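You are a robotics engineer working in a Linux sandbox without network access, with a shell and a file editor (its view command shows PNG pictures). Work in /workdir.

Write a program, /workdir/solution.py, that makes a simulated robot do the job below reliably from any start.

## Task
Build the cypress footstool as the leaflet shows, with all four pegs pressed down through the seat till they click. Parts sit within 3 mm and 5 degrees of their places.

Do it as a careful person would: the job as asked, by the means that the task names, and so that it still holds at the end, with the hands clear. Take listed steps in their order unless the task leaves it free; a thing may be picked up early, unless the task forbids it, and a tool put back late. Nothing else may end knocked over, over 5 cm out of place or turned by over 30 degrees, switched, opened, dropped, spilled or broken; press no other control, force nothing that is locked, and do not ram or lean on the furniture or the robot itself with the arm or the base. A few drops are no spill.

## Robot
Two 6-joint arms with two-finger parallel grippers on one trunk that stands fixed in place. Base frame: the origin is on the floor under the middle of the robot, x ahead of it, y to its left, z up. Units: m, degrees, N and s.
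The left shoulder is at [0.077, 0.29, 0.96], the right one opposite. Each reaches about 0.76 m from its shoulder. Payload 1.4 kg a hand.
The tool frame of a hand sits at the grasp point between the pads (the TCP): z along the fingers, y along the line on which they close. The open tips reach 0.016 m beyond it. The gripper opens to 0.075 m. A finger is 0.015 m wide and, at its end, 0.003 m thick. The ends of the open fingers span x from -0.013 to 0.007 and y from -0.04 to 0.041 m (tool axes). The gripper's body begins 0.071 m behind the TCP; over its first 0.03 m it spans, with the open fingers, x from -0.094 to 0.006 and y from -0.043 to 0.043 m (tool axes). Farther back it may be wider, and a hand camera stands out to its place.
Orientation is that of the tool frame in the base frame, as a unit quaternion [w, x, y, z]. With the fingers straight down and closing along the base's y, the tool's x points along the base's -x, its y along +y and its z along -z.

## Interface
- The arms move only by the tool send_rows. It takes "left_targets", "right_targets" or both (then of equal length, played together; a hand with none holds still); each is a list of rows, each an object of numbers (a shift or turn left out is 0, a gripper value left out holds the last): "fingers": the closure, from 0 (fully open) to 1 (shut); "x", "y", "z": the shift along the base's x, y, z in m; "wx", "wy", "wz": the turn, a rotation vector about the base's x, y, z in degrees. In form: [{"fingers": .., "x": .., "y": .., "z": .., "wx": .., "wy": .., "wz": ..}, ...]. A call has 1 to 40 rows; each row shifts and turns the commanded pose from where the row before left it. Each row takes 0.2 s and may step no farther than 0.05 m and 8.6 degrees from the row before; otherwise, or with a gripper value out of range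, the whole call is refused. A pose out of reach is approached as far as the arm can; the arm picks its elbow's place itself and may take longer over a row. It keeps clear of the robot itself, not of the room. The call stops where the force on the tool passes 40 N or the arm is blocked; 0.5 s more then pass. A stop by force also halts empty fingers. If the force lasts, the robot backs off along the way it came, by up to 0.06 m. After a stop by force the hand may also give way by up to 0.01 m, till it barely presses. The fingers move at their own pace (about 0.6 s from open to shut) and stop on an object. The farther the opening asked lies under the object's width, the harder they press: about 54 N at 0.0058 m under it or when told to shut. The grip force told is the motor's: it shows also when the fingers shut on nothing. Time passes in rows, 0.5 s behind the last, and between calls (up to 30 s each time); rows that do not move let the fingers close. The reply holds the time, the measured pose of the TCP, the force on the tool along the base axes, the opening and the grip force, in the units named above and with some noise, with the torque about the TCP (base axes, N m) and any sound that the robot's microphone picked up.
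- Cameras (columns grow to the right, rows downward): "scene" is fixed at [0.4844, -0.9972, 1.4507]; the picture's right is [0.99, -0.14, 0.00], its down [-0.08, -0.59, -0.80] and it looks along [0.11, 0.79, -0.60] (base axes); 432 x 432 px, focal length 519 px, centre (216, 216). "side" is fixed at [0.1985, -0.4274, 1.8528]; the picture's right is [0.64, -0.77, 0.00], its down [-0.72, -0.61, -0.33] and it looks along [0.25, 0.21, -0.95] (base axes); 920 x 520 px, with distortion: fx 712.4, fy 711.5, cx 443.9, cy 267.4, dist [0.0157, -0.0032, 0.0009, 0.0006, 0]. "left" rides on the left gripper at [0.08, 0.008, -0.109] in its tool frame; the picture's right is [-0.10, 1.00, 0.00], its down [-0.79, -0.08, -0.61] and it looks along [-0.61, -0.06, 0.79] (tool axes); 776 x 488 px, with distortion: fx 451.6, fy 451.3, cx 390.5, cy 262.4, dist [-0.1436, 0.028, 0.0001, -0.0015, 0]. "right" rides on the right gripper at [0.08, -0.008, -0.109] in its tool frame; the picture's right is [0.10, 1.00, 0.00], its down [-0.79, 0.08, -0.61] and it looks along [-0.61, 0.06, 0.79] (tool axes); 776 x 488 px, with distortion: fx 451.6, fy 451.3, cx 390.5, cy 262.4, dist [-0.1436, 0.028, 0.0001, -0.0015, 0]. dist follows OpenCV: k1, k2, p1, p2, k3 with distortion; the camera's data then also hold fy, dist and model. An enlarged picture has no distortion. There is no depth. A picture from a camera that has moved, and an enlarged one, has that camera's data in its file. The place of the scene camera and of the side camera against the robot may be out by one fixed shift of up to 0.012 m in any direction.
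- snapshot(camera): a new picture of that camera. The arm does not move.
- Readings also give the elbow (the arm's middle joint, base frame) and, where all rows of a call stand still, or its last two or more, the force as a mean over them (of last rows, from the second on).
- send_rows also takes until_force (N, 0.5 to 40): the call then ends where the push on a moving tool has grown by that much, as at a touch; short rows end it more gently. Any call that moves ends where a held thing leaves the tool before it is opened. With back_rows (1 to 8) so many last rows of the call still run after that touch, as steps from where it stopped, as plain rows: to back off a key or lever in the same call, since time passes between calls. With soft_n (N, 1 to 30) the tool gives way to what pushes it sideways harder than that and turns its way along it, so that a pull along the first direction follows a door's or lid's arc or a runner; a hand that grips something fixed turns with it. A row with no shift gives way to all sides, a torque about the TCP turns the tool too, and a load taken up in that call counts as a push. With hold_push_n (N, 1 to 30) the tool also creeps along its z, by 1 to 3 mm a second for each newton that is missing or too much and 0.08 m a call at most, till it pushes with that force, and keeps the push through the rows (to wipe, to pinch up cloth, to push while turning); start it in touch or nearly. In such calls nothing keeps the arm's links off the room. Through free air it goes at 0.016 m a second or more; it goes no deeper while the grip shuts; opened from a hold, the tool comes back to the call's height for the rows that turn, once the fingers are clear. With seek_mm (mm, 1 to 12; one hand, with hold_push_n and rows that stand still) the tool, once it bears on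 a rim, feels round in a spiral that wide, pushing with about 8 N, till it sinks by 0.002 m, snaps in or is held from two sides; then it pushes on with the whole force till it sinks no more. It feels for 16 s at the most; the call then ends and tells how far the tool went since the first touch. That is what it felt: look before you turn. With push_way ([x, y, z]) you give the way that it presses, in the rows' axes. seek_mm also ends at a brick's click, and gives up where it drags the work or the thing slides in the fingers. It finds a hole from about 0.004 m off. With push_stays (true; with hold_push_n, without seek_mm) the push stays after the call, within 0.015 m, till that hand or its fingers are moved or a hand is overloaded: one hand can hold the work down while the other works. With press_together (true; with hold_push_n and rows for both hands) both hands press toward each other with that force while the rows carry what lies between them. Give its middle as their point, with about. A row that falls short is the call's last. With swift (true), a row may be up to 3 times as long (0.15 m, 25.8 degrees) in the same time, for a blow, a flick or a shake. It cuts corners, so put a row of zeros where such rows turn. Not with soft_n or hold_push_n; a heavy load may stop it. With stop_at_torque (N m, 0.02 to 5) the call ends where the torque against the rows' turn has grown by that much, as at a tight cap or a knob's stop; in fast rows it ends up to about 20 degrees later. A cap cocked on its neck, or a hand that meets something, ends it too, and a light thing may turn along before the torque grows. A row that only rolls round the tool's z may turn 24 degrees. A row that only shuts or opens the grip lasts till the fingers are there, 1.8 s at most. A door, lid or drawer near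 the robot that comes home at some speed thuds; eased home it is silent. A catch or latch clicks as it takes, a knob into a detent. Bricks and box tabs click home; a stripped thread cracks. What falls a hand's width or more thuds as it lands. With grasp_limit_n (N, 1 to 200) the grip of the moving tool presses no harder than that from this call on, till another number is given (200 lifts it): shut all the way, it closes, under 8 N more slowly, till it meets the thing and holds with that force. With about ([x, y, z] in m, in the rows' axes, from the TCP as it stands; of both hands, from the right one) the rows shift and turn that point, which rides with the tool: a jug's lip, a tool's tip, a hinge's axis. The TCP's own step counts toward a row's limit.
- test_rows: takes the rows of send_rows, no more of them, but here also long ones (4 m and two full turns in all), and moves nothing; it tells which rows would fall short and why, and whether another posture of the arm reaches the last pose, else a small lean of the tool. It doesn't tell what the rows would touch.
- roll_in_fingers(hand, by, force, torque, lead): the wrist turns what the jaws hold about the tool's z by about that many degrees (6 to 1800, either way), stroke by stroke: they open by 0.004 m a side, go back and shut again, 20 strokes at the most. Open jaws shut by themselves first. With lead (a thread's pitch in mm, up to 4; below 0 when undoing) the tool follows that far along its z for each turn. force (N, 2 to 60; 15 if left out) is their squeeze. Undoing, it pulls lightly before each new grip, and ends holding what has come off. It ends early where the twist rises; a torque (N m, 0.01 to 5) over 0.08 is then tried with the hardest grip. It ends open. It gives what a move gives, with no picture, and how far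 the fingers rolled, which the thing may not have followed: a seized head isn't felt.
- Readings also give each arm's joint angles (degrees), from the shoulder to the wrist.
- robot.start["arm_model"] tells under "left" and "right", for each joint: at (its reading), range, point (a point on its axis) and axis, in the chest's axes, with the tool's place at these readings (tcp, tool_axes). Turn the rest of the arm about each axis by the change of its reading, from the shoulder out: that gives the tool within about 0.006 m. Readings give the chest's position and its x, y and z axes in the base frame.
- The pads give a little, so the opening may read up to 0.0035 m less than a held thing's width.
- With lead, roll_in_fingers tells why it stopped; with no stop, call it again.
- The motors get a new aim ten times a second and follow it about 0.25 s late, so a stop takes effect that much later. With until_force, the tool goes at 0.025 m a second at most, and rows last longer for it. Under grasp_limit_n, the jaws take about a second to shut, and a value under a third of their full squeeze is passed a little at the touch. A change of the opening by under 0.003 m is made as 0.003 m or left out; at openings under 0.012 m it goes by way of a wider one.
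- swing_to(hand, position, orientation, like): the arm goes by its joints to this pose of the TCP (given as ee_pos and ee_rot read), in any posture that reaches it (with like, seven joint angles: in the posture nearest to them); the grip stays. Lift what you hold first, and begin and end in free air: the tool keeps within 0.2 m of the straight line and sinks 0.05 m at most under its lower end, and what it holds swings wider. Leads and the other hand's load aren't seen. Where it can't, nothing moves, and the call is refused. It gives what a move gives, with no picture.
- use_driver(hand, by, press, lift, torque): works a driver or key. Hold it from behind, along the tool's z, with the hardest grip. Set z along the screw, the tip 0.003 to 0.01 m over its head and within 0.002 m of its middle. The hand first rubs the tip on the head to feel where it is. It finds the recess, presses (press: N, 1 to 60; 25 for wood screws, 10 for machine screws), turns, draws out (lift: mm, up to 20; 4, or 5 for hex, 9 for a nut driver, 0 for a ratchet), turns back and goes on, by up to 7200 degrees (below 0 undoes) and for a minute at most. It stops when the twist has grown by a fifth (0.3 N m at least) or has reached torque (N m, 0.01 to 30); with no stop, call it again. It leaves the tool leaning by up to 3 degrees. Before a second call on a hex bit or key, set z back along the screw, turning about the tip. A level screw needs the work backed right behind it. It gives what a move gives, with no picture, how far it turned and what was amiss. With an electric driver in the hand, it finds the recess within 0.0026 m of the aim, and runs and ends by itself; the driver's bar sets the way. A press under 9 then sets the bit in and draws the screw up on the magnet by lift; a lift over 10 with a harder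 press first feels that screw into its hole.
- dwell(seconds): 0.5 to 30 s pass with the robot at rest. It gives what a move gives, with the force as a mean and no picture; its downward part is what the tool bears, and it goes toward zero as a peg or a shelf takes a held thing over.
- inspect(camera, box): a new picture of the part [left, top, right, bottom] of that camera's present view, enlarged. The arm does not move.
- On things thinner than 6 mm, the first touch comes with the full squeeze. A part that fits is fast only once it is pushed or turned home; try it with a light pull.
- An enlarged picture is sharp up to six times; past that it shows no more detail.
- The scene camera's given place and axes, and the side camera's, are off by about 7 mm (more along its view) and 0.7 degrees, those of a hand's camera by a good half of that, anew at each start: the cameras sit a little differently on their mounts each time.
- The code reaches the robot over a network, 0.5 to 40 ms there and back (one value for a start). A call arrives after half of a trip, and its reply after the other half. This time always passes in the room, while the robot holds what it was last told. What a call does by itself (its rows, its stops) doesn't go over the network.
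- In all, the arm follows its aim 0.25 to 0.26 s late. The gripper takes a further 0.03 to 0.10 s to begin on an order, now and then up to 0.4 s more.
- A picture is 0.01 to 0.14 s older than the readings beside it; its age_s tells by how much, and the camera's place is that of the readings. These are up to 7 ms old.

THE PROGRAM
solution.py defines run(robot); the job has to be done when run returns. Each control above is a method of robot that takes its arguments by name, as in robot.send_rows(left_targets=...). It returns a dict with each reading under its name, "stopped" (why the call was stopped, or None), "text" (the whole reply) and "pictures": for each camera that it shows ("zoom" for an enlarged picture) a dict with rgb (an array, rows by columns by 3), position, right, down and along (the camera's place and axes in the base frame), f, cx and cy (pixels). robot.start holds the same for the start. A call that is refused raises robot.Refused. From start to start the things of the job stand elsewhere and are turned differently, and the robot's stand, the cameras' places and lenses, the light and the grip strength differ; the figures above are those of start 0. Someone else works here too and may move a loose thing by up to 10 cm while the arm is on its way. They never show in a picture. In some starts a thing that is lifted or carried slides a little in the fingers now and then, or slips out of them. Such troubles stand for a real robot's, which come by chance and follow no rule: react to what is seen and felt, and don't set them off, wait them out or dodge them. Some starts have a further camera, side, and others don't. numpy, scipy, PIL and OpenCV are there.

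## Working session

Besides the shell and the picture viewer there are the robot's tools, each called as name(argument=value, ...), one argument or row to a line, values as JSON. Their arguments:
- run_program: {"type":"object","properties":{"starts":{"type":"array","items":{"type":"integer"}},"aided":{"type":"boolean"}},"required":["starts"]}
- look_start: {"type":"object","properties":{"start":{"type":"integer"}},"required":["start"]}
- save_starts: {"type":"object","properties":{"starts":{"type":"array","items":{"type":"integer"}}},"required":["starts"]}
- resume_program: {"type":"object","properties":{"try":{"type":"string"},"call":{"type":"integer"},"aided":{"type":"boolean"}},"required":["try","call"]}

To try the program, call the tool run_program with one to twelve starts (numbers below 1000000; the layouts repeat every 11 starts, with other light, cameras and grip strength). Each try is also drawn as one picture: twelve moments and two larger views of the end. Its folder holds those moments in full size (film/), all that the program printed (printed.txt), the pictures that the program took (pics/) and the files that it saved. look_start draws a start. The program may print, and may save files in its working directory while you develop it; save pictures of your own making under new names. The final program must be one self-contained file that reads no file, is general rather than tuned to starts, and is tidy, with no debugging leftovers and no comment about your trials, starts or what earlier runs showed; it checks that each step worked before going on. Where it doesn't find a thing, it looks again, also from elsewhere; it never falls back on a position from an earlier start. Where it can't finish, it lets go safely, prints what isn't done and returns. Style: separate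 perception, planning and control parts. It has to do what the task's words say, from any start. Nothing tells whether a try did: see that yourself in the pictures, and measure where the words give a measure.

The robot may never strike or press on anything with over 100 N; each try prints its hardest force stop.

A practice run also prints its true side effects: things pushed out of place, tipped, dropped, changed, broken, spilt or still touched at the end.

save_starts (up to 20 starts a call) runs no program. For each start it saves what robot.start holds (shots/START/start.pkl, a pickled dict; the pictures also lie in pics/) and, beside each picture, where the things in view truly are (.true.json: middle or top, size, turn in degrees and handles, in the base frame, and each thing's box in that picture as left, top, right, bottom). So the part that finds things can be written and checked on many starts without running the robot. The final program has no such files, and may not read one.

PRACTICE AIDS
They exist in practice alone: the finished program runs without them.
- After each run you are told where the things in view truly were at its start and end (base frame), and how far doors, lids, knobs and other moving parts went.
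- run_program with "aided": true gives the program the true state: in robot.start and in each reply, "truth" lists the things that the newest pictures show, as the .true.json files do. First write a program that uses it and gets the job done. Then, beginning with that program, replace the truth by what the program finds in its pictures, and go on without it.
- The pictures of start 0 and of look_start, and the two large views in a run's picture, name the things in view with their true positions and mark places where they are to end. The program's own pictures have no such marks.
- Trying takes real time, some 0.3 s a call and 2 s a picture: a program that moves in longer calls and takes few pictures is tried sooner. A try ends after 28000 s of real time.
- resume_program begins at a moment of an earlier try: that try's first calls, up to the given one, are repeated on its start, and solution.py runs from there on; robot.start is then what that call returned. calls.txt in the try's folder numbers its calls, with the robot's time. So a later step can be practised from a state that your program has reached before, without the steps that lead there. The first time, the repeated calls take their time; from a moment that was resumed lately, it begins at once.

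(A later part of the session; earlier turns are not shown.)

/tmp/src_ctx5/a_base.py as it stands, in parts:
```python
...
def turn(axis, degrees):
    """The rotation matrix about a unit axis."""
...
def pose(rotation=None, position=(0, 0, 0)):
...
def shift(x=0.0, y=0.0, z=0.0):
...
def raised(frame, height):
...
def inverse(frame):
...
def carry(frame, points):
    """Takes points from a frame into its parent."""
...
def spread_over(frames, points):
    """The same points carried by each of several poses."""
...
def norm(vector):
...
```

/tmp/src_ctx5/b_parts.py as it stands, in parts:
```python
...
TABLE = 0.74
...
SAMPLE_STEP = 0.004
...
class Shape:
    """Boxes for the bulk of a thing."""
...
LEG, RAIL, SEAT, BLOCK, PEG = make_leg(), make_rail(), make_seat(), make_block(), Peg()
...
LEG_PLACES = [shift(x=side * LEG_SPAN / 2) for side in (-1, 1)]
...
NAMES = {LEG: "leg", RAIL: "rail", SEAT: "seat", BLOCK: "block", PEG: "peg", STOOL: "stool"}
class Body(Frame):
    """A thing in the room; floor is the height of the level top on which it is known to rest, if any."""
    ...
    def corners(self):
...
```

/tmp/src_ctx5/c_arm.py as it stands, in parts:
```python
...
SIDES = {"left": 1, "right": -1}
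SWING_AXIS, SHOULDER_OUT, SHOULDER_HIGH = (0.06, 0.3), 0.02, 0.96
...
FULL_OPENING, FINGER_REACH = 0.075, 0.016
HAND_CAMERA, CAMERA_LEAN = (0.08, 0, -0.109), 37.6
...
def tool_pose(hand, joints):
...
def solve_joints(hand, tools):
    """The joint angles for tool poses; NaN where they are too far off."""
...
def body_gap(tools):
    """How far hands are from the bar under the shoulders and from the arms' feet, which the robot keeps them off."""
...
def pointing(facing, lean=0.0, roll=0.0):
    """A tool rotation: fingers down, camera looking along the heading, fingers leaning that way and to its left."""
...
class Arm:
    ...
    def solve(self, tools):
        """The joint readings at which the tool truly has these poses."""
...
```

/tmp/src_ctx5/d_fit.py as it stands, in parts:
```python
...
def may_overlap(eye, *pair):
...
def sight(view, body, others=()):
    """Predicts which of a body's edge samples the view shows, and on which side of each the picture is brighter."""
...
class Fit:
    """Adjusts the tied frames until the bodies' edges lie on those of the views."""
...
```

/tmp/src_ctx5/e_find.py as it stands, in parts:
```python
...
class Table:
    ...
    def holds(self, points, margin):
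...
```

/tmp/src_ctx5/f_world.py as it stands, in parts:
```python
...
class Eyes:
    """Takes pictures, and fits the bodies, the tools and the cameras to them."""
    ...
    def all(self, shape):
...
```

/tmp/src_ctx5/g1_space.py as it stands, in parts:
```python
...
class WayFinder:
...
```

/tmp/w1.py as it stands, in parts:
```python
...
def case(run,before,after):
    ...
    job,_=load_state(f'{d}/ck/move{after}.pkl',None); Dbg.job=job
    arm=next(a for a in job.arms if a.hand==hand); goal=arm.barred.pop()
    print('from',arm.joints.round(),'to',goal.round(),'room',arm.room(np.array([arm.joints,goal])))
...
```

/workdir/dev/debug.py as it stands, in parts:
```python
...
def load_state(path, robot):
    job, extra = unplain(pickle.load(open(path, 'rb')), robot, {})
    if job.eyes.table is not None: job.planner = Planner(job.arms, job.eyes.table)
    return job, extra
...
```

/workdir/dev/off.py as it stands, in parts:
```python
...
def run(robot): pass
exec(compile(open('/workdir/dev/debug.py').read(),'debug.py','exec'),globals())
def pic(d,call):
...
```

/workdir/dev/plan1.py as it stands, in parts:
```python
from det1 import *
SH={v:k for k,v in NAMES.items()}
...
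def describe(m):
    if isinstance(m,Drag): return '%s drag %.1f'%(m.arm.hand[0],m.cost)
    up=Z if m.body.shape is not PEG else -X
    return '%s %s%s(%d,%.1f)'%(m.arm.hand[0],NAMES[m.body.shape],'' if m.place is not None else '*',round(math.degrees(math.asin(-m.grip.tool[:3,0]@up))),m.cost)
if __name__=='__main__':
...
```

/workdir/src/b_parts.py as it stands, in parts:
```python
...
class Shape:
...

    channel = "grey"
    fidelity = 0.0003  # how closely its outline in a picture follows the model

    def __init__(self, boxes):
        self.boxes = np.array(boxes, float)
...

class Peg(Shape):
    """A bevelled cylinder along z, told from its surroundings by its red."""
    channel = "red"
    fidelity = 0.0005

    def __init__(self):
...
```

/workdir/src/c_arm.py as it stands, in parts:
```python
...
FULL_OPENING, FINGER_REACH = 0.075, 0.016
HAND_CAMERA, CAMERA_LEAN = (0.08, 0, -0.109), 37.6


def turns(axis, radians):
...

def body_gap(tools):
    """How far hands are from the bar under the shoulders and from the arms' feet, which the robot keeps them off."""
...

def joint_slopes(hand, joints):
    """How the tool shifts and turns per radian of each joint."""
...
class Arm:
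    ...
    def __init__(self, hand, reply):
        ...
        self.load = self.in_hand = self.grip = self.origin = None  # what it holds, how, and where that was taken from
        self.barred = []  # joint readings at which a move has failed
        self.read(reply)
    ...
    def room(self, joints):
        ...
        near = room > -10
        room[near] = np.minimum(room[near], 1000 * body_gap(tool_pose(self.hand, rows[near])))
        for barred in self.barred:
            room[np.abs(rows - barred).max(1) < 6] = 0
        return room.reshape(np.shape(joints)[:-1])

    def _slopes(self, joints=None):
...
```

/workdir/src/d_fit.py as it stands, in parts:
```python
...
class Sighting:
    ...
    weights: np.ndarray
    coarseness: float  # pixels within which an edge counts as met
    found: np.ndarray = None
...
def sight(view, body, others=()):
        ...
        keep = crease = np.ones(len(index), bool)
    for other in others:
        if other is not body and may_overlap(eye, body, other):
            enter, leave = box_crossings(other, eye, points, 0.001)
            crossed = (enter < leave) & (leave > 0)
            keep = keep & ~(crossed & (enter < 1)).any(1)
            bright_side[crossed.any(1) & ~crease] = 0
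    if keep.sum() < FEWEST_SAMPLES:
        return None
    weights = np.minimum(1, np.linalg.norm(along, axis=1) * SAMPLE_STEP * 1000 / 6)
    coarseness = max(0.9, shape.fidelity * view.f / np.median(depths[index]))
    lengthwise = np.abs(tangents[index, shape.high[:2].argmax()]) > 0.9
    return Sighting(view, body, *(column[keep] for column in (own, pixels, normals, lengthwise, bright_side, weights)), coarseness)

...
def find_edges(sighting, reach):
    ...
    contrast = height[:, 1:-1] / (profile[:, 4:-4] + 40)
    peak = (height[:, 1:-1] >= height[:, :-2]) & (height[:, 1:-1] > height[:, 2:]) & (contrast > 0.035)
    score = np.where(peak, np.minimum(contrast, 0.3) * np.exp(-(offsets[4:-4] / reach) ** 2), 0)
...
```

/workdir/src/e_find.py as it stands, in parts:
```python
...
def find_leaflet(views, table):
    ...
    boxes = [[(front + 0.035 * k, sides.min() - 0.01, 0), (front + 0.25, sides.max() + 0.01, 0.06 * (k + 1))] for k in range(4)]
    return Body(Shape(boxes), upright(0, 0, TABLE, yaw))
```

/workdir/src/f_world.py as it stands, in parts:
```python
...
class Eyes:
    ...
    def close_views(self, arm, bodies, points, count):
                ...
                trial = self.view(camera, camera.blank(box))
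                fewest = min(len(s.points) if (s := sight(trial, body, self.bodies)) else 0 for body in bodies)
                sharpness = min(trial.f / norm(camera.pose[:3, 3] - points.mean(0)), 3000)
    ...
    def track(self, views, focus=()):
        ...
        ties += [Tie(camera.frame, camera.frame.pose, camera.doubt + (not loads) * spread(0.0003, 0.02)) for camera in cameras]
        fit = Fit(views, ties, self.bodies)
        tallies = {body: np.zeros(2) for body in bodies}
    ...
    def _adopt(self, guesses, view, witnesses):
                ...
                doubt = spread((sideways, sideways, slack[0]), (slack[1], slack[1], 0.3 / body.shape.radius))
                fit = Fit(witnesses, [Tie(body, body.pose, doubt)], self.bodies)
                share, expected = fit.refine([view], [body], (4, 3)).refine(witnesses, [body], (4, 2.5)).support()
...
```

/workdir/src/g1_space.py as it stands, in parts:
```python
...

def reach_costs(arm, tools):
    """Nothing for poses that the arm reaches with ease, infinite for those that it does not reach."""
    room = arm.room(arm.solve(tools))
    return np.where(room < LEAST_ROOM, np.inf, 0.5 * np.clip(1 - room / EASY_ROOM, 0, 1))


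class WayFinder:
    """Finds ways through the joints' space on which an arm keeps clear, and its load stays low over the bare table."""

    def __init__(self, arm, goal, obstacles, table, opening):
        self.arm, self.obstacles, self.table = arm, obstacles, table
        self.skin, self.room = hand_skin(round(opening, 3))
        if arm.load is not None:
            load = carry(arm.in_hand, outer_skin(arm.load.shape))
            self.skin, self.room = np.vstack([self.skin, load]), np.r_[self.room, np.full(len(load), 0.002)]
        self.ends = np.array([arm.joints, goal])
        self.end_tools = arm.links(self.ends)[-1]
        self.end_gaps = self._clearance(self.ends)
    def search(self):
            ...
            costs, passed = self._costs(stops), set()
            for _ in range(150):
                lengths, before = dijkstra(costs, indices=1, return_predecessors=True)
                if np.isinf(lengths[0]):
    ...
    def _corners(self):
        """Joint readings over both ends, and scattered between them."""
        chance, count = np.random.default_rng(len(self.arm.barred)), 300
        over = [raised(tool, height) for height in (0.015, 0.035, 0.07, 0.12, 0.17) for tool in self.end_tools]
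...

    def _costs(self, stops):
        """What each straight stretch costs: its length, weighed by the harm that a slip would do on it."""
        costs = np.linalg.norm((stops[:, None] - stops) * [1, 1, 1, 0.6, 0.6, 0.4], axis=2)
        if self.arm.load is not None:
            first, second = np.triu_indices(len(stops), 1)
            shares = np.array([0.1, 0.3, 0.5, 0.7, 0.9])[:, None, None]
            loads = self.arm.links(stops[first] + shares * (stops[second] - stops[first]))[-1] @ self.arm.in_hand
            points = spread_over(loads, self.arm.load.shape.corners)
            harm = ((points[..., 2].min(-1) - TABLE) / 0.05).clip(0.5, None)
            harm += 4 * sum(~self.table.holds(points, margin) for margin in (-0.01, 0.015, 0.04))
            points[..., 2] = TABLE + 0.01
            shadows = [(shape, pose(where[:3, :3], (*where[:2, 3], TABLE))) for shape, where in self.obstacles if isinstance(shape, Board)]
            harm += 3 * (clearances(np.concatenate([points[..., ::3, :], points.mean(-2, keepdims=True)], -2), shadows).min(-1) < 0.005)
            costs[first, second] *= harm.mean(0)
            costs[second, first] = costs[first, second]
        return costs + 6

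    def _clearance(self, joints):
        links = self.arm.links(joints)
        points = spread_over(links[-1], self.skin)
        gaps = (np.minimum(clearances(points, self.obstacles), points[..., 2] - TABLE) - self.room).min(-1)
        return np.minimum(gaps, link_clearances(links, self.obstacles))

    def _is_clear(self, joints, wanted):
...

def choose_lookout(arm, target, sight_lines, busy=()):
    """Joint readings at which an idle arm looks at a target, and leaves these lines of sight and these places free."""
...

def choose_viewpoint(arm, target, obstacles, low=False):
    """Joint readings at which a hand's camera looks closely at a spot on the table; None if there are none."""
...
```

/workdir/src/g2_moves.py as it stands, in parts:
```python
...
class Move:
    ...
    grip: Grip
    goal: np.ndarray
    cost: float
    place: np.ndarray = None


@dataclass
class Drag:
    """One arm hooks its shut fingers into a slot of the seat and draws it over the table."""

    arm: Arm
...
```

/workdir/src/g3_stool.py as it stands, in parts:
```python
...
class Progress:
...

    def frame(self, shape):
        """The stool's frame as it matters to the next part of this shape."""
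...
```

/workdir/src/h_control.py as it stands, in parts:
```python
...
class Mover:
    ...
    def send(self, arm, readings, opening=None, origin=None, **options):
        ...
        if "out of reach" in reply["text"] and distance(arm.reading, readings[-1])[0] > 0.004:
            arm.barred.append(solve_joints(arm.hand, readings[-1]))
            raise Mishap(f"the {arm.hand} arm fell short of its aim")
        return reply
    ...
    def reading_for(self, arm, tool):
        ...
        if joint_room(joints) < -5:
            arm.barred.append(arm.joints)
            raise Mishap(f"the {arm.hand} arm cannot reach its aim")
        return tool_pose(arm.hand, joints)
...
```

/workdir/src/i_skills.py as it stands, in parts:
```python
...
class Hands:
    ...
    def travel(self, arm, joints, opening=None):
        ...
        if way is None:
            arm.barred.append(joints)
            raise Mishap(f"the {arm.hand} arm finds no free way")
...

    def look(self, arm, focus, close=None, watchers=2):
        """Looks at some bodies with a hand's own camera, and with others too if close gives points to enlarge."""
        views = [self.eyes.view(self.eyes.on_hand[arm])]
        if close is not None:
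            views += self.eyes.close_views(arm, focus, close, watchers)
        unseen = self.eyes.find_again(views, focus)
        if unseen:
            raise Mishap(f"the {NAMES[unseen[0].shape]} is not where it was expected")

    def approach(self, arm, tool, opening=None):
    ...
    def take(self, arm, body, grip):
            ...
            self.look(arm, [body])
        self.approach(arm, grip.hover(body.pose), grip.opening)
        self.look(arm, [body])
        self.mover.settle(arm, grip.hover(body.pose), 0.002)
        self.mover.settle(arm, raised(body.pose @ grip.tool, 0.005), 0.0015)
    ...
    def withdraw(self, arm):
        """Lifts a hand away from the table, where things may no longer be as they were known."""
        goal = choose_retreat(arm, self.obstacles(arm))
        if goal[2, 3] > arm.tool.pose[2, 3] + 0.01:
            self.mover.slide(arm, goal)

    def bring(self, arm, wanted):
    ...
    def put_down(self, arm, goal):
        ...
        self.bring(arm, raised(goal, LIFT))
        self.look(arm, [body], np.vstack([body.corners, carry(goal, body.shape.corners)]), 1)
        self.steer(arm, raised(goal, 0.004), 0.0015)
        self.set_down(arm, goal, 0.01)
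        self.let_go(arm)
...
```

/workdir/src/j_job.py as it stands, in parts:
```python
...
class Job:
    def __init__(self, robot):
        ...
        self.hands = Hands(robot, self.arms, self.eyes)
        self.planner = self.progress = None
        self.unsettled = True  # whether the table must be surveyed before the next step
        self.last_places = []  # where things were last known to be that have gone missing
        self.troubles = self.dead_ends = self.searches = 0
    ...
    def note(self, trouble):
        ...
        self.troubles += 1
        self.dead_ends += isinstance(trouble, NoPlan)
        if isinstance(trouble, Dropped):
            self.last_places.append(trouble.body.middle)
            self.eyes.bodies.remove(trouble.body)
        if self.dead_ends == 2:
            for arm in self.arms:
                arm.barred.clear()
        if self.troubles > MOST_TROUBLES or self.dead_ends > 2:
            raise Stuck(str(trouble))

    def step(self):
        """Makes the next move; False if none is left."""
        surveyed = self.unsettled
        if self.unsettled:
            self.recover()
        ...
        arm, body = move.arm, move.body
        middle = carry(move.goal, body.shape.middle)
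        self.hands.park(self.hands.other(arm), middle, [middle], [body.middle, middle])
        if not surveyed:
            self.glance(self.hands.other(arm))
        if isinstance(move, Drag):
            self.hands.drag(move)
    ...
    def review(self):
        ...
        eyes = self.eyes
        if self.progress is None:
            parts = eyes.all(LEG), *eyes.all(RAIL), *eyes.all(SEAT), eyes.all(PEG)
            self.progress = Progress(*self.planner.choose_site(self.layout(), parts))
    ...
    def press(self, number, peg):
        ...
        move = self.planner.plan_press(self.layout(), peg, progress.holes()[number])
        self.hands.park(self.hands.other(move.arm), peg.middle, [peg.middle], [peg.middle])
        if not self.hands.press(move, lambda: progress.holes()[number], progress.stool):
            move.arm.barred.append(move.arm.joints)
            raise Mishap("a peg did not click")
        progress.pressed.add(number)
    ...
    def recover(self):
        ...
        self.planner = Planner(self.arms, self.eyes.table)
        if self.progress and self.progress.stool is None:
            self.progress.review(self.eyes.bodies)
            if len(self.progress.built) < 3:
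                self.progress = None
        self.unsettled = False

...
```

View /workdir/runs/014_start4/film.png

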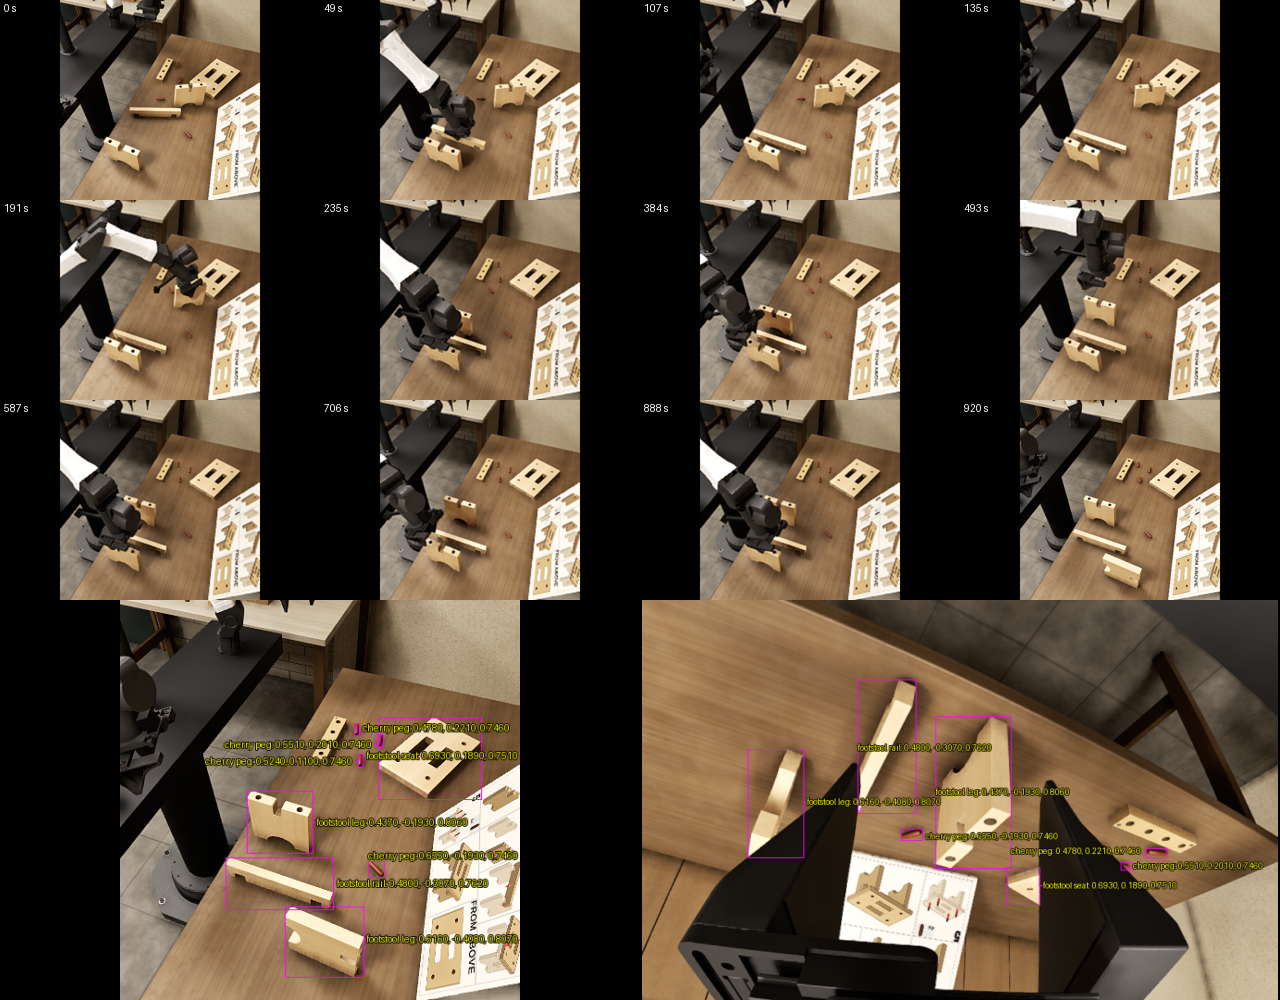

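```bash
cd /workdir && dev/ed <<'E'
# other arm's shoulder
cut('c_arm','def body_gap(tools):','def joint_slopes','''def body_gap(hand, tools):
    """How far hands are from the bar under the shoulders, the arms' feet and the other upper arm, which the robot keeps them off."""
    x, y, z = np.moveaxis(spread_over(tools, HAND_BALLS[:, :3]), -1, 0)
    bar = np.hypot(np.maximum(x - 0.16, 0), np.maximum(z - 0.842, 0))
    foot = np.hypot(np.maximum(np.hypot(x - 0.05, np.abs(y) - SWING_AXIS[1]) - 0.065, 0), np.maximum(z - 0.995, 0))
    other_arm = np.hypot(x - SWING_AXIS[0], y + SIDES[hand] * SWING_AXIS[1]) - 0.12
    return (np.min([bar, foot, other_arm], 0) - HAND_BALLS[:, 3]).min(-1)


''')
sub('c_arm','''HAND_CAMERA, CAMERA_LEAN = (0.08, 0, -0.109), 37.6
''','''HAND_CAMERA, CAMERA_LEAN = (0.08, 0, -0.109), 37.6
HAND_BALLS = np.array([(0.09, 0, -0.111, 0.026), (-0.04, 0, -0.061, 0.08), (-0.019, 0, -0.016, 0.058), (-0.044, 0, -0.166, 0.05)])
''')
sub('c_arm','''1000 * body_gap(tool_pose(self.hand, rows[near])))
        for barred in self.barred:
            room[np.abs(rows - barred).max(1) < 6] = 0
        return room.reshape(np.shape(joints)[:-1])
''','''1000 * body_gap(self.hand, tool_pose(self.hand, rows[near])))
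        return room.reshape(np.shape(joints)[:-1])

    def failures_near(self, joints):
        return sum((np.abs(joints - failure).max(-1) < 6 for failure in self.failures), np.zeros(np.shape(joints)[:-1]))
''')
sub('c_arm','self.barred = []  # joint readings at which a move has failed','self.failures = []  # joint readings at which a move has failed')
cut('g1','def reach_costs(arm, tools):','class WayFinder','''def reach_costs(arm, tools):
    """Nothing for poses that the arm reaches with ease, infinite for those that it does not reach."""
    joints = arm.solve(tools)
    room = arm.room(joints)
    return np.where(room < LEAST_ROOM, np.inf, 0.5 * np.clip(1 - room / EASY_ROOM, 0, 1) + 0.3 * arm.failures_near(joints) ** 2)


''')
sub('g1','np.random.default_rng(len(self.arm.barred))','np.random.default_rng(len(self.arm.failures))')
sub('g1','            for _ in range(150):\n                lengths','            for _ in range(700):\n                lengths')
cut('g1','    def _costs(self, stops):','    def _clearance(self, joints):','''    def _costs(self, stops):
        """What each straight stretch costs: its length, weighed by the harm that a slip would do on it and by its risk of being blocked."""
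        first, second = np.triu_indices(len(stops), 1)
        shares = np.array([0.1, 0.3, 0.5, 0.7, 0.9])[:, None, None]
        tools = self.arm.links(stops[first] + shares * (stops[second] - stops[first]))[-1]
        probes = spread_over(tools, self.probes)
        weights = 1 + 30 * (np.minimum(clearances(probes, self.obstacles), probes[..., 2] - TABLE) < 0.012).any((0, 2))
        if self.arm.load is not None:
            weights = weights * self._harm(spread_over(tools @ self.arm.in_hand, self.arm.load.shape.corners)).mean(0)
        costs = np.zeros((len(stops), len(stops)))
        costs[first, second] = weights * np.linalg.norm((stops[first] - stops[second]) * [1, 1, 1, 0.6, 0.6, 0.4], axis=1) + 6
        return costs + costs.T

    def _harm(self, corners):
        """How bad it would be if a load with these corners fell: the worse the higher, near the table's edge, and over other parts."""
        harm = ((corners[..., 2].min(-1) - TABLE) / 0.05).clip(0.5, None)
        harm += 4 * sum(~self.table.holds(corners, margin) for margin in (-0.01, 0.015, 0.04))
        points = np.concatenate([corners[..., ::3, :], corners.mean(-2, keepdims=True)], -2)
        points[..., 2] = TABLE + 0.01
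        shadows = [(shape, pose(where[:3, :3], (*where[:2, 3], TABLE))) for shape, where in self.obstacles if isinstance(shape, Board)]
        return harm + 3 * (clearances(points, shadows).min(-1) < 0.005)

''')
sub('g1','''        self.skin, self.room = hand_skin(round(opening, 3))
        if arm.load is not None:
            load = carry(arm.in_hand, outer_skin(arm.load.shape))
''','''        self.skin, self.room = hand_skin(round(opening, 3))
        self.probes = np.vstack([HAND_CORNERS, Z * FINGER_REACH])
        if arm.load is not None:
            load = carry(arm.in_hand, outer_skin(arm.load.shape))
            self.probes = np.vstack([self.probes, load[-8:], load[:-8:len(load) // 10]])
''')
cut('g1','def choose_lookout(','def choose_viewpoint','''def arm_points(arm, joints):
    """The middle of the forearm, the wrist and the TCP."""
    links = arm.links(joints)
    return np.stack([links[2] @ shift(0.12), links[3], links[-1]], -3)[..., :3, 3]


def choose_lookout(arm, target, sight_lines, busy=()):
    """Joint readings at which an idle arm looks at a target, and leaves these lines of sight and these places free."""
    side = SIDES[arm.hand]
    places = [(x, side * y, z) for x, y in ((0.23, 0.3), (0.25, 0.38), (0.27, 0.47), (0.21, 0.46), (0.18, 0.51)) for z in (1.0, 1.06, 1.12)]
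    aimed = [camera_aimed(place, target) for place in places]
    tools = aimed + [pose(turn(Z, side * 20) @ tool[:3, :3], tool[:3, 3]) for tool in aimed] + [pose(pointing(0), place) for place in places]
    lines = np.array([np.linspace(*line, 40) for line in sight_lines])
    options = []
    for joints, askance in zip(arm.solve(tools), np.repeat((0.0, 0.1, 0.6), len(places))):
        if arm.room(joints) >= LEAST_ROOM:
            blocked = (clearances(lines, arm_obstacles(arm, joints)).min(1) < 0.015).mean()
            gaps = np.linalg.norm(arm_points(arm, joints)[:, None] - np.reshape(busy, (-1, 3)), axis=2).min(1, initial=1.0)
            options.append((blocked + 6 * (0.3 - gaps).clip(0).sum() + askance + np.abs(joints - arm.joints).sum() / 1500, joints))
    return min(options, key=lambda option: option[0])[1]


''')
sub('h_c','''            arm.barred.append(solve_joints(arm.hand, readings[-1]))
''','''            arm.failures.append(solve_joints(arm.hand, readings[-1]))
''')
sub('h_c','''            arm.barred.append(arm.joints)
            raise Mishap(f"the {arm.hand} arm cannot''','''            arm.failures.append(arm.joints)
            raise Mishap(f"the {arm.hand} arm cannot''')
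sub('i_s','arm.barred.append(joints)','arm.failures.append(joints)')
sub('i_s','''    def look(self, arm, focus, close=None, watchers=2):
        """Looks at some bodies with a hand's own camera, and with others too if close gives points to enlarge."""
        views = [self.eyes.view(self.eyes.on_hand[arm])]
        if close is not None:
            views += self.eyes.close_views(arm, focus, close, watchers)
        unseen = self.eyes.find_again(views, focus)
        if unseen:
            raise Mishap(f"the {NAMES[unseen[0].shape]} is not where it was expected")
''','''    def make_way(self, arm, tools):
        """Parks the other arm clear of one that is to work at these poses, looking at the last of them."""
        places = np.array(tools)[:, :3, 3]
        self.park(self.other(arm), places[-1], places[-1:], arm_points(arm, np.nan_to_num(arm.solve(tools))))

    def unseen(self, arm, focus, close=None, watchers=2):
        """Looks for some bodies with a hand's own camera, and with others too if close gives points to enlarge."""
        views = [self.eyes.view(self.eyes.on_hand[arm])]
        if close is not None:
            views += self.eyes.close_views(arm, focus, close, watchers)
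        return self.eyes.find_again(views, focus)

    def look(self, arm, focus, close=None):
        for body in self.unseen(arm, focus, close):
            raise Mishap(f"the {NAMES[body.shape]} is not where it was expected")
''')
sub('i_s','''        self.look(arm, [body], np.vstack([body.corners, carry(goal, body.shape.corners)]), 1)
        self.steer(arm, raised(goal, 0.004), 0.0015)
''','''        if not self.unseen(arm, [body], np.vstack([body.corners, carry(goal, body.shape.corners)]), 1):
            self.steer(arm, raised(goal, 0.004), 0.0015)
''')
sub('i_s','''        """Lifts a hand away from the table, where things may no longer be as they were known."""
        goal = choose_retreat(arm, self.obstacles(arm))
        if goal[2, 3] > arm.tool.pose[2, 3] + 0.01:
            self.mover.slide(arm, goal)
''','''        """Lifts an empty hand away from the table, where things may no longer be as they were known."""
        if arm.load is None:
            goal = choose_retreat(arm, self.obstacles(arm))
            if goal[2, 3] > arm.tool.pose[2, 3] + 0.01:
                self.mover.slide(arm, goal)
''')
# leaflet as a backdrop
sub('d_fit','''    for other in others:
        if other is not body and may_overlap(eye, body, other):
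''','''    weights = np.minimum(1, np.linalg.norm(along, axis=1) * SAMPLE_STEP * 1000 / 6)
    for other in others:
        if other is not body and may_overlap(eye, body, other):
''')
sub('d_fit','''            bright_side[crossed.any(1) & ~crease] = 0
''','''            bright_side[crossed.any(1) & ~crease] = 0
            weights[crossed.any(1) & ~crease] *= other.shape.plainness
''')
sub('d_fit','''    weights = np.minimum(1, np.linalg.norm(along, axis=1) * SAMPLE_STEP * 1000 / 6)
    coarseness''','''    coarseness''')
sub('b_parts','''    fidelity = 0.0003  # how closely its outline in a picture follows the model
''','''    fidelity = 0.0003  # how closely its outline in a picture follows the model
    plainness = 1.0  # how much an edge counts that is seen in front of it
''')
sub('b_parts','''class Peg(Shape):''','''class Leaflet(Shape):
    plainness = 0.25


class Peg(Shape):''')
sub('e_find','return Body(Shape(boxes), upright','return Body(Leaflet(boxes), upright')
sub('f_w','fit = Fit(views, ties, self.bodies)','fit = Fit(views, ties, self.solids())')
sub('f_w','doubt)], self.bodies)','doubt)], self.solids())')
sub('f_w','sight(trial, body, self.bodies)','sight(trial, body, self.solids())')
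# job
sub('j_job','''        self.dead_ends += isinstance(trouble, NoPlan)
        if isinstance(trouble, Dropped):
            self.last_places.append(trouble.body.middle)
            self.eyes.bodies.remove(trouble.body)
        if self.dead_ends == 2:
            for arm in self.arms:
                arm.barred.clear()
''','''        if isinstance(trouble, Dropped):
            self.last_places.append(trouble.body.middle)
            self.eyes.bodies.remove(trouble.body)
        elif isinstance(trouble, NoPlan):
            self.dead_ends += 1
            if self.progress and self.progress.stool is None and len(self.progress.built) < 3:
                self.progress = None
        elif self.working is not None:
            self.working.failures.append(self.working.joints)
''')
sub('j_job','''        self.planner = self.progress = None
''','''        self.planner = self.progress = None
        self.working = None  # the arm that is making a move
''')
sub('j_job','''        surveyed = self.unsettled
''','''        surveyed, self.working = self.unsettled, None
''')
sub('j_job','''        middle = carry(move.goal, body.shape.middle)
        self.hands.park(self.hands.other(arm), middle, [middle], [body.middle, middle])
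        if not surveyed:
            self.glance(self.hands.other(arm))
''','''        self.hands.make_way(arm, move.tools())
        if not surveyed:
            self.glance(self.hands.other(arm))
        self.working = arm
''')
sub('j_job','''        self.hands.park(self.hands.other(move.arm), peg.middle, [peg.middle], [peg.middle])
        if not self.hands.press(move, lambda: progress.holes()[number], progress.stool):
            move.arm.barred.append(move.arm.joints)
''','''        self.hands.make_way(move.arm, [pose(move.rotation, peg.middle)])
        self.working = move.arm
        if not self.hands.press(move, lambda: progress.holes()[number], progress.stool):
''')
sub('j_job','''        if self.progress and self.progress.stool is None:
            self.progress.review(self.eyes.bodies)
            if len(self.progress.built) < 3:
                self.progress = None
''','')
sub('j_job','''        if self.progress is None:
            parts''','''        if self.progress is None or self.progress.is_void(eyes.bodies):
            parts''')
sub('g3','''    def frame(self, shape):''','''    def is_void(self, bodies):
        """Whether the legs for which this site was chosen have been lost from sight before one of them stood on it."""
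        return self.stool is None and not any(leg in bodies for leg in self.built) and any(leg not in bodies for leg, _ in self.order)

    def frame(self, shape):''')
sub('g2','''    place: np.ndarray = None

''','''    place: np.ndarray = None

    def tools(self):
        return [self.grip.hover(self.body.pose), self.grip.hover(self.goal), self.goal @ self.grip.tool]

''')
sub('g2','''    goal: np.ndarray
    cost: float


@dataclass
class Press''','''    goal: np.ndarray
    cost: float

    def tools(self):
        return [self.body.pose @ self.hook, self.goal @ self.hook]


@dataclass
class Press''')
sub('dev/debug.py','''    if job.eyes.table is not None: job.planner''','''    for a in job.arms:
        if not hasattr(a, 'failures'): a.failures = a.barred
    if not hasattr(job, 'working'): job.working = None
    if job.eyes.leaflet: job.eyes.leaflet.shape.__class__ = Leaflet
    if job.eyes.table is not None: job.planner''')
E
grep -n barred src/*.py; sed -i 's/arm.barred.pop()/arm.failures.pop()/' /tmp/w1.py; python /tmp/w1.py 14:8 0 18 | tail -4; python /tmp/w1.py 14:4 93 104 | tail -4;  python /tmp/w1.py 14:2 24 39 | tail -12
```

```text
[[-38.2868  46.8931 -21.5163  61.8135  -0.5963   5.0247]
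 [-21.6675  37.7168 -16.9937  83.3057  -3.0894  -7.7988]
 [-11.2801  42.4865 -14.1444  67.0463   1.2218 -13.1936]
 [  9.4095  50.3506 -11.3873  48.4464  -0.6257 -14.0241]] 0.7213201522827148
 [ -3.6169  28.6507 -33.6183  81.8468  -1.4663  -2.469 ]
 [ 16.2108  32.9359 -34.6295  79.1471  -4.9259  15.252 ]
 [ 22.5881  43.4329 -23.1113  57.3875  -6.1128  21.3438]
 [ 31.1977  39.2902 -13.2874  52.3587  -7.6729  29.7205]] 0.5806822776794434
from [ 36.  56. -23.  46.   2.  -9.] to [  8.  47.  -5.  37.   3. -11.] room [36.9468 50.8356]
gaps [0.0149 0.0186] ['(0.4528 -0.0085 0.7827 yaw -133.6 tilt 165.1)', '(0.5019 -0.2411 0.7841 yaw -160.0 tilt 164.8)']
[('leg', 0.015, 0.05)]
[('leg', 0.019, 0.041)]
finite 229 room 215 [np.int64(127), np.int64(146), np.int64(162)] over [36. 48. 34. 45. 29. 38. 18. 28. -7. 17.] [ True  True  True  True  True  True  True  True False  True]
0.025 [35, 13]
0.014 [41, 23]
0.006 [51, 33]
[[ 19.1377  43.9409 -33.5115  78.326    5.6632   4.4312]
 [ 15.8437  42.7434 -34.9456  80.2956  -2.4861  -6.6197]
 [  6.2541  61.101  -36.9931  67.4875   0.5831  -0.3288]
 [  7.5278  46.6724  -5.0841  37.1644   2.9208 -10.6215]] 1.0381145477294922
```

```bash
cd /workdir && cat > dev/sup1.py <<'E'
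"""python dev/sup1.py RUN:START ... : supports of focus bodies as they are, and when the belief is displaced"""
from off import *
Dbg.log=None
Eyes.track=_track
rng=np.random.default_rng(0)
true={}; fake={}
for r in sys.argv[1:]:
    d=rundir(r); seen=set()
    for c in looks(d):
        if c>int(os.environ.get('MAX',999)): break
        job,(vs,focus,more,kw)=load_state(f'{d}/ck/look{c}.pkl',None)
        if not vs[0][0].arm or not focus or len(focus)>3: continue
        job,views,focus,more,kw=load_look(d,c)
        held=any(a.load is focus[0] for a in job.arms)
        sup=job.eyes.track(views,focus)
        for b in focus:
            if b in sup: true.setdefault(NAMES[b.shape]+'*'*(held and b is focus[0]),[]).append((round(float(sup[b][0]),2),r,c))
        if len(focus)==1 and not held and focus[0] in sup:
            T=focus[0].pose; tool=views[0].frame.pose
            job,views,focus,more,kw=load_look(d,c); b=focus[0]
            a=rng.uniform(0,6.28); L=rng.uniform(0.015,0.06)
            b.pose=shift(L*np.cos(a),L*np.sin(a))@pose(turn(Z,rng.uniform(-8,8))@b.pose[:3,:3],b.pose[:3,3])
            un=job.eyes.find_again(views,focus); s2=job.eyes.track(views,focus).get(b,(np.nan,0))[0]
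            rel=norm((inverse(views[0].frame.pose)@b.pose)[:3,3]-(inverse(tool)@T)[:3,3])
            if rel>0.004: fake.setdefault(NAMES[b.shape],[]).append((round(float(s2),2),not un,r,c,round(L*1000),round(rel*1000)))
for k,v in true.items(): print(k,len(v),'median',np.median([x[0] for x in v]),sorted(v)[:6])
for k,v in fake.items(): print('FAKE',k,len(v),'nan',sum(np.isnan(x[0]) for x in v),sorted([x for x in v if not np.isnan(x[0])])[::-1][:5])
E
(MAX=200 python dev/sup1.py 14:4 14:8 > /tmp/s0.txt 2>&1 & python dev/sup1.py 14:2 14:10 > /tmp/s1.txt 2>&1; wait; cat /tmp/s0.txt /tmp/s1.txt)
```

```text
Traceback (most recent call last):
  File "/workdir/dev/sup1.py", line 4, in <module>
    Eyes.track=_track
               ^^^^^^
NameError: name '_track' is not defined
Traceback (most recent call last):
  File "/workdir/dev/sup1.py", line 4, in <module>
    Eyes.track=_track
               ^^^^^^
NameError: name '_track' is not defined
```

```bash
cd /workdir && sed -i 's/^Eyes.track=_track/import off; Eyes.track=off._track/' dev/sup1.py; (MAX=200 python dev/sup1.py 14:4 14:8 > /tmp/s0.txt 2>&1 & python dev/sup1.py 14:2 14:10 > /tmp/s1.txt 2>&1; wait; cat /tmp/s0.txt /tmp/s1.txt)
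```

```text
rail 9 median 1.0 [(0.83, '14:4', 12), (0.94, '14:4', 9), (0.98, '14:8', 115), (0.99, '14:8', 175), (1.0, '14:4', 24), (1.0, '14:8', 155)]
rail* 1 median 0.83 [(0.83, '14:4', 18)]
peg 16 median 0.77 [(0.45, '14:4', 31), (0.51, '14:4', 65), (0.67, '14:4', 58), (0.7, '14:4', 46), (0.73, '14:4', 43), (0.74, '14:8', 38)]
peg* 4 median 1.0 [(1.0, '14:4', 53), (1.0, '14:4', 200), (1.0, '14:8', 27), (1.0, '14:8', 45)]
leg 30 median 0.91 [(0.66, '14:4', 78), (0.78, '14:4', 93), (0.82, '14:4', 148), (0.87, '14:4', 124), (0.87, '14:8', 59), (0.88, '14:4', 118)]
leg* 10 median 0.895 [(0.84, '14:8', 93), (0.86, '14:8', 89), (0.88, '14:4', 160), (0.88, '14:4', 183), (0.89, '14:4', 137), (0.9, '14:8', 66)]
FAKE rail 9 nan 0 [(0.98, True, '14:8', 155, 25, 15), (0.8, True, '14:4', 9, 27, 24), (0.49, False, '14:8', 195, 32, 20), (0.39, False, '14:8', 185, 52, 52), (0.37, False, '14:8', 175, 40, 40)]
FAKE peg 14 nan 0 [(0.42, False, '14:4', 46, 45, 46), (0.33, False, '14:4', 191, 36, 36), (0.3, False, '14:8', 35, 59, 58), (0.28, False, '14:8', 32, 59, 59), (0.23, False, '14:4', 194, 39, 39)]
FAKE leg 20 nan 0 [(0.43, False, '14:8', 129, 27, 27), (0.37, False, '14:4', 78, 55, 54), (0.32, False, '14:4', 188, 43, 42), (0.28, False, '14:4', 98, 30, 30), (0.27, False, '14:8', 72, 48, 49)]
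peg 27 median 0.8 [(0.59, '14:2', 397), (0.63, '14:2', 241), (0.65, '14:2', 29), (0.69, '14:2', 84), (0.69, '14:2', 422), (0.73, '14:2', 328)]
peg* 16 median 0.83 [(0.72, '14:2', 255), (0.75, '14:10', 243), (0.77, '14:10', 239), (0.78, '14:10', 199), (0.79, '14:2', 301), (0.79, '14:2', 413)]
leg 57 median 0.95 [(0.76, '14:2', 193), (0.78, '14:2', 104), (0.79, '14:2', 127), (0.8, '14:10', 9), (0.8, '14:2', 219), (0.82, '14:10', 74)]
leg* 9 median 0.91 [(0.87, '14:10', 19), (0.89, '14:10', 43), (0.91, '14:2', 112), (0.91, '14:2', 135), (0.91, '14:2', 141), (0.92, '14:10', 88)]
rail 8 median 0.96 [(0.65, '14:2', 157), (0.86, '14:10', 122), (0.87, '14:10', 125), (0.94, '14:2', 177), (0.98, '14:10', 107), (0.99, '14:10', 144)]
rail* 4 median 0.9299999999999999 [(0.9, '14:10', 132), (0.91, '14:10', 136), (0.95, '14:2', 164), (0.95, '14:2', 169)]
seat 9 median 0.93 [(0.89, '14:10', 176), (0.89, '14:2', 212), (0.9, '14:2', 234), (0.91, '14:10', 153), (0.93, '14:2', 186), (0.96, '14:2', 205)]
seat* 7 median 0.93 [(0.88, '14:10', 168), (0.89, '14:10', 162), (0.89, '14:2', 219), (0.93, '14:2', 193), (0.93, '14:2', 197), (0.93, '14:2', 223)]
stool 27 median 0.93 [(0.71, '14:10', 209), (0.72, '14:2', 428), (0.74, '14:10', 211), (0.85, '14:10', 243), (0.85, '14:2', 269), (0.88, '14:10', 239)]
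FAKE peg 16 nan 4 [(0.56, True, '14:10', 226, 27, 5), (0.5, False, '14:2', 12, 52, 53), (0.31, False, '14:2', 283, 36, 36), (0.22, False, '14:2', 95, 33, 33), (0.18, False, '14:2', 239, 57, 57)]
FAKE leg 9 nan 0 [(0.35, False, '14:10', 71, 40, 40), (0.33, False, '14:10', 74, 52, 52), (0.23, False, '14:2', 118, 41, 40), (0.18, False, '14:10', 34, 41, 42), (0.17, False, '14:10', 24, 27, 26)]
FAKE rail 6 nan 0 [(0.93, True, '14:10', 103, 32, 24), (0.4, True, '14:2', 152, 52, 47), (0.3, False, '14:10', 125, 34, 34), (0.25, False, '14:10', 122, 56, 56), (0.09, False, '14:2', 157, 54, 49)]
FAKE seat 3 nan 0 [(0.31, False, '14:2', 212, 28, 27), (0.28, False, '14:10', 153, 27, 28), (0.26, False, '14:2', 186, 25, 24)]
FAKE stool 10 nan 0 [(0.36, False, '14:2', 314, 48, 47), (0.35, False, '14:2', 424, 47, 48), (0.34, False, '14:2', 312, 39, 38), (0.31, False, '14:2', 267, 58, 58), (0.25, False, '14:10', 211, 59, 59)]
```

```bash
cd /workdir && dev/ed <<'E'
sub('d_fit','(contrast > 0.035)','(contrast > sighting.body.shape.faintest)')
sub('b_parts','''    plainness = 1.0 ''','''    faintest = 0.035  # the least contrast of an edge
    plainness = 1.0 ''')
sub('dev/sup1.py','''rng=np''','''PEG.faintest=float(os.environ.get('FA',PEG.faintest)); PEG.fidelity=float(os.environ.get('FI',PEG.fidelity))
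rng=np''')
sub('dev/sup1.py','''        job,views,focus,more,kw=load_look(d,c)
        held''','''        if os.environ.get('FA') and focus[0].shape is not PEG: continue
        job,views,focus,more,kw=load_look(d,c)
        held''')
E
f(){ echo "FA=$1 FI=$2"; FA=$1 FI=$2 MAX=450 python dev/sup1.py 14:4 14:8 14:2 14:10 | grep peg | sed "s/'14://g; s/'//g"; }
( (f 0.035 0.0008; f 0.06 0.0008) > /tmp/s0.txt 2>&1 & (f 0.06 0.0005; f 0.09 0.0008) > /tmp/s1.txt 2>&1; wait; cat /tmp/s0.txt /tmp/s1.txt)
```

```text
FA=0.035 FI=0.0008
peg 44 median 0.955 [(0.57, 4, 65), (0.7, 4, 46), (0.71, 2, 241), (0.73, 2, 397), (0.76, 4, 43), (0.77, 2, 84)]
peg* 20 median 0.975 [(0.77, 10, 199), (0.8, 10, 243), (0.88, 10, 194), (0.89, 2, 301), (0.91, 2, 413), (0.92, 2, 90)]
FAKE peg 30 nan 4 [(0.42, False, 10, 181, 47, 48), (0.36, False, 4, 63, 34, 33), (0.29, False, 2, 95, 39, 40), (0.28, False, 8, 35, 30, 30), (0.27, False, 2, 84, 36, 36)]
FA=0.06 FI=0.0008
peg 44 median 0.955 [(0.57, 4, 65), (0.71, 2, 241), (0.73, 2, 397), (0.73, 4, 46), (0.74, 2, 59), (0.76, 4, 43)]
peg* 20 median 0.975 [(0.77, 10, 199), (0.8, 10, 243), (0.88, 10, 194), (0.89, 2, 301), (0.91, 2, 413), (0.92, 2, 90)]
FAKE peg 30 nan 4 [(0.55, True, 8, 38, 25, 8), (0.29, False, 2, 95, 39, 40), (0.26, False, 2, 57, 43, 43), (0.23, False, 8, 35, 30, 30), (0.23, False, 4, 191, 32, 33)]
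FA=0.06 FI=0.0005
peg 44 median 0.77 [(0.45, 4, 31), (0.51, 4, 65), (0.59, 2, 397), (0.63, 2, 241), (0.65, 2, 29), (0.67, 4, 58)]
peg* 20 median 0.865 [(0.72, 2, 255), (0.75, 10, 243), (0.77, 10, 239), (0.78, 10, 199), (0.79, 2, 301), (0.79, 2, 413)]
FAKE peg 32 nan 4 [(0.43, False, 8, 38, 25, 24), (0.43, False, 2, 395, 35, 35), (0.3, False, 4, 205, 33, 33), (0.23, False, 8, 35, 30, 31), (0.21, False, 2, 95, 39, 40)]
FA=0.09 FI=0.0008
peg 44 median 0.955 [(0.57, 4, 65), (0.71, 2, 241), (0.72, 2, 59), (0.73, 2, 397), (0.73, 4, 46), (0.76, 2, 84)]
peg* 20 median 0.975 [(0.74, 10, 243), (0.77, 10, 199), (0.88, 10, 194), (0.89, 2, 301), (0.9, 2, 296), (0.91, 2, 413)]
FAKE peg 30 nan 4 [(0.53, True, 8, 38, 25, 9), (0.29, False, 2, 95, 39, 40), (0.26, False, 2, 57, 43, 43), (0.18, False, 8, 35, 30, 30), (0.18, False, 8, 32, 41, 40)]
```

```bash
cd /workdir && dev/ed <<'E'
sub('b_parts','''    fidelity = 0.0005
''','''    fidelity = 0.0008
    faintest = 0.07
''')
sub('i_s','''    def look(self, arm, focus, close=None):
        for body in self.unseen(arm, focus, close):''','''    def look(self, arm, focus, close=None, watchers=2):
        for body in self.unseen(arm, focus, close, watchers):''')
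sub('i_s','''        self.approach(arm, grip.hover(body.pose), grip.opening)
        self.look(arm, [body])
''','''        self.approach(arm, grip.hover(body.pose), grip.opening)
        self.look(arm, [body], None if body.shape is PEG else body.corners, 1)
''')
sub('dev/plan1.py','''    up=Z if m.body.shape is not PEG else -X
    return '%s %s%s(%d,%.1f)'%(m.arm.hand[0],NAMES[m.body.shape],'' if m.place is not None else '*',round(math.degrees(math.asin(-m.grip.tool[:3,0]@up))),m.cost)''','''    lean=math.degrees(math.asin(-(m.goal@m.grip.tool)[2,0]))
    return '%s %s%s(%d,%.1f)'%(m.arm.hand[0],NAMES[m.body.shape],'' if m.place is not None else '*' if m.goal[2,2]>0.9 or m.body.shape is PEG else '**',round(lean),m.cost)''')
sub('dev/plan1.py','from det1 import *','from off import *')
E
cat > /tmp/f1.py <<'E'
import sys; sys.path.insert(0,'/workdir/dev')
from plan1 import *
job,_=load_state(rundir('14:4')+'/ck/move400.pkl',None); Dbg.job=job
for b in job.eyes.bodies: print(NAMES[b.shape],fmt(b.pose),b.pose[:3,2].round(2))
leg=[b for b in job.eyes.all(LEG) if b.pose[2,2]<0.5][0]
P=job.planner; lay=job.layout()
for a in job.arms: a.failures=[]
for a in job.arms:
    t=P._taking(a,lay,leg); print(a.hand,[(k,round(float(t[k]),2),GRIPS[LEG][k].tool[:3,2].round(2)) for k in np.flatnonzero(np.isfinite(t))])
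    t=grip_reach(a,LEG,[leg.pose],LIFT)[0]; print(a.hand,[(k,round(float(t[k]),2)) for k in np.flatnonzero(np.isfinite(t))])
for k,g in enumerate(GRIPS[LEG]):
    if g.cost>3: print(k,g.tool[:3,3].round(3),g.tool[:3,2].round(2),g.tool[:3,0].round(2),[a.solve(leg.pose@g.tool).round() for a in job.arms[1:]] if (leg.pose@g.tool)[2,2]<-0.5 else '')
E
python /tmp/f1.py
```

```text
seat (0.6956 0.1980 0.7400 yaw 68.0 tilt 0.0) [ 0. -0.  1.]
leg (0.4399 -0.1848 0.7400 yaw 90.3 tilt 0.0) [-0.  0.  1.]
block (0.4272 0.1586 0.7400 yaw 90.0 tilt 0.0) [0. 0. 1.]
rail (0.4828 -0.2997 0.7400 yaw 0.1 tilt 0.0) [-0. -0.  1.]
peg (0.4808 0.2296 0.7460 yaw -76.0 tilt 90.0) [-0.26  0.97 -0.  ]
peg (0.6578 -0.1850 0.7460 yaw 150.5 tilt 90.0) [-0.86  0.51  0.  ]
peg (0.5538 0.2093 0.7460 yaw -60.3 tilt 90.0) [-0.17  0.99 -0.  ]
peg (0.5266 0.1178 0.7460 yaw 102.1 tilt 90.0) [-0.28  0.96  0.  ]
leg (0.5526 -0.3973 0.8075 yaw 86.7 tilt 90.0) [ 1.   -0.06  0.  ]
left []
left []
right [(np.int64(61), 0.0, array([ 0.  , -0.71,  0.71]))]
right [(np.int64(61), 0.0)]
36 [ 0.009 -0.039  0.124] [-0.97  0.   -0.26] [-0.26  0.    0.97] 
37 [ 0.009 -0.039  0.128] [-0.88  0.   -0.47] [-0.47  0.    0.88] 
38 [ 0.008 -0.039  0.12 ] [-1.  0.  0.] [ 0.  0. -1.] 
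39 [ 0.009 -0.039  0.116] [-0.97  0.    0.26] [-0.26  0.   -0.97] 
40 [ 0.009 -0.039  0.112] [-0.88  0.    0.47] [-0.47  0.   -0.88] 
41 [ 0.008 -0.039  0.123] [-0.71  0.   -0.71] [-0.71  0.    0.71] 
42 [-0.008 -0.039  0.12 ] [1. 0. 0.] [ 0.  0. -1.] 
43 [-0.009 -0.039  0.116] [0.97 0.   0.26] [ 0.26  0.   -0.97] 
44 [-0.009 -0.039  0.112] [0.88 0.   0.47] [ 0.47  0.   -0.88] 
45 [-0.009 -0.039  0.124] [ 0.97  0.   -0.26] [0.26 0.   0.97] 
46 [-0.009 -0.039  0.128] [ 0.88  0.   -0.47] [0.47 0.   0.88] 
47 [-0.008 -0.039  0.123] [ 0.71  0.   -0.71] [0.71 0.   0.71] 
48 [0.009 0.039 0.124] [-0.97  0.   -0.26] [-0.26  0.    0.97] 
49 [0.009 0.039 0.128] [-0.88  0.   -0.47] [-0.47  0.    0.88] 
50 [0.008 0.039 0.12 ] [-1.  0.  0.] [ 0.  0. -1.] 
51 [0.009 0.039 0.116] [-0.97  0.    0.26] [-0.26  0.   -0.97] 
52 [0.009 0.039 0.112] [-0.88  0.    0.47] [-0.47  0.   -0.88] 
53 [0.008 0.039 0.123] [-0.71  0.   -0.71] [-0.71  0.    0.71] 
54 [-0.008  0.039  0.12 ] [1. 0. 0.] [ 0.  0. -1.] 
55 [-0.009  0.039  0.116] [0.97 0.   0.26] [ 0.26  0.   -0.97] 
56 [-0.009  0.039  0.112] [0.88 0.   0.47] [ 0.47  0.   -0.88] 
57 [-0.009  0.039  0.124] [ 0.97  0.   -0.26] [0.26 0.   0.97] 
58 [-0.009  0.039  0.128] [ 0.88  0.   -0.47] [0.47 0.   0.88] 
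59 [-0.008  0.039  0.123] [ 0.71  0.   -0.71] [0.71 0.   0.71] 
60 [0.    0.036 0.08 ] [ 0. -1.  0.] [ 0.  0. -1.] [array([-10.,  nan,  nan,  nan,  -1.,  -8.])]
61 [0.    0.036 0.069] [ 0.   -0.71  0.71] [ 0.   -0.71 -0.71] [array([-12.,  43.,  -3.,   4.,   5.,  -7.])]
62 [0.    0.036 0.08 ] [ 0. -1.  0.] [0. 0. 1.] [array([-11.,  nan,  nan,  nan,  -1., 171.])]
63 [0.    0.036 0.091] [ 0.   -0.71 -0.71] [ 0.   -0.71  0.71] [array([ -9.,  nan,  nan,  nan,  -6., 174.])]
64 [ 0.    -0.036  0.08 ] [0. 1. 0.] [0. 0. 1.] 
65 [ 0.    -0.036  0.091] [ 0.    0.71 -0.71] [0.   0.71 0.71] 
66 [ 0.    -0.036  0.08 ] [0. 1. 0.] [ 0.  0. -1.] 
67 [ 0.    -0.036  0.069] [0.   0.71 0.71] [ 0.    0.71 -0.71] 
```

```bash
cd /workdir && cat > /tmp/f1.py <<'E'
import sys; sys.path.insert(0,'/workdir/dev')
from plan1 import *
job,_=load_state(rundir('14:4')+'/ck/move394.pkl',None); site=job.progress.site
job,_=load_state(rundir('14:4')+'/ck/move400.pkl',None); Dbg.job=job
leg=[b for b in job.eyes.all(LEG) if b.pose[2,2]<0.5][0]
P=job.planner; lay=job.layout()
for a in job.arms: a.failures=[]
t0=time.time(); ms=[]
try:
    for m in P.plan(lay,site,[Step(leg,[LEG_PLACES[1]])]): ms.append(m); print(describe(m),[k for k,g in enumerate(GRIPS[LEG]) if g is m.grip],fmt(m.goal),m.goal[:3,2].round(2),time.time()-t0)
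except NoPlan as e: print(e)
E
python /tmp/f1.py
```

```text
no hand can bring the leg to its place
```

```bash
cd /workdir && cat >> /tmp/f1.py <<'E'
spots,reach=P._spots(LEG,True); print(spots.shape,reach.shape,np.isfinite(reach).any((0,2)).sum())
print('kinds',{tuple(np.round(s[2,:3]).astype(int).tolist()) for s in spots})
E
python /tmp/f1.py
```

```text
no hand can bring the leg to its place
(5264, 4, 4) (2, 5264, 68) 5028
kinds {(1, 0, 0), (-1, 0, 0), (0, 0, 1)}
```

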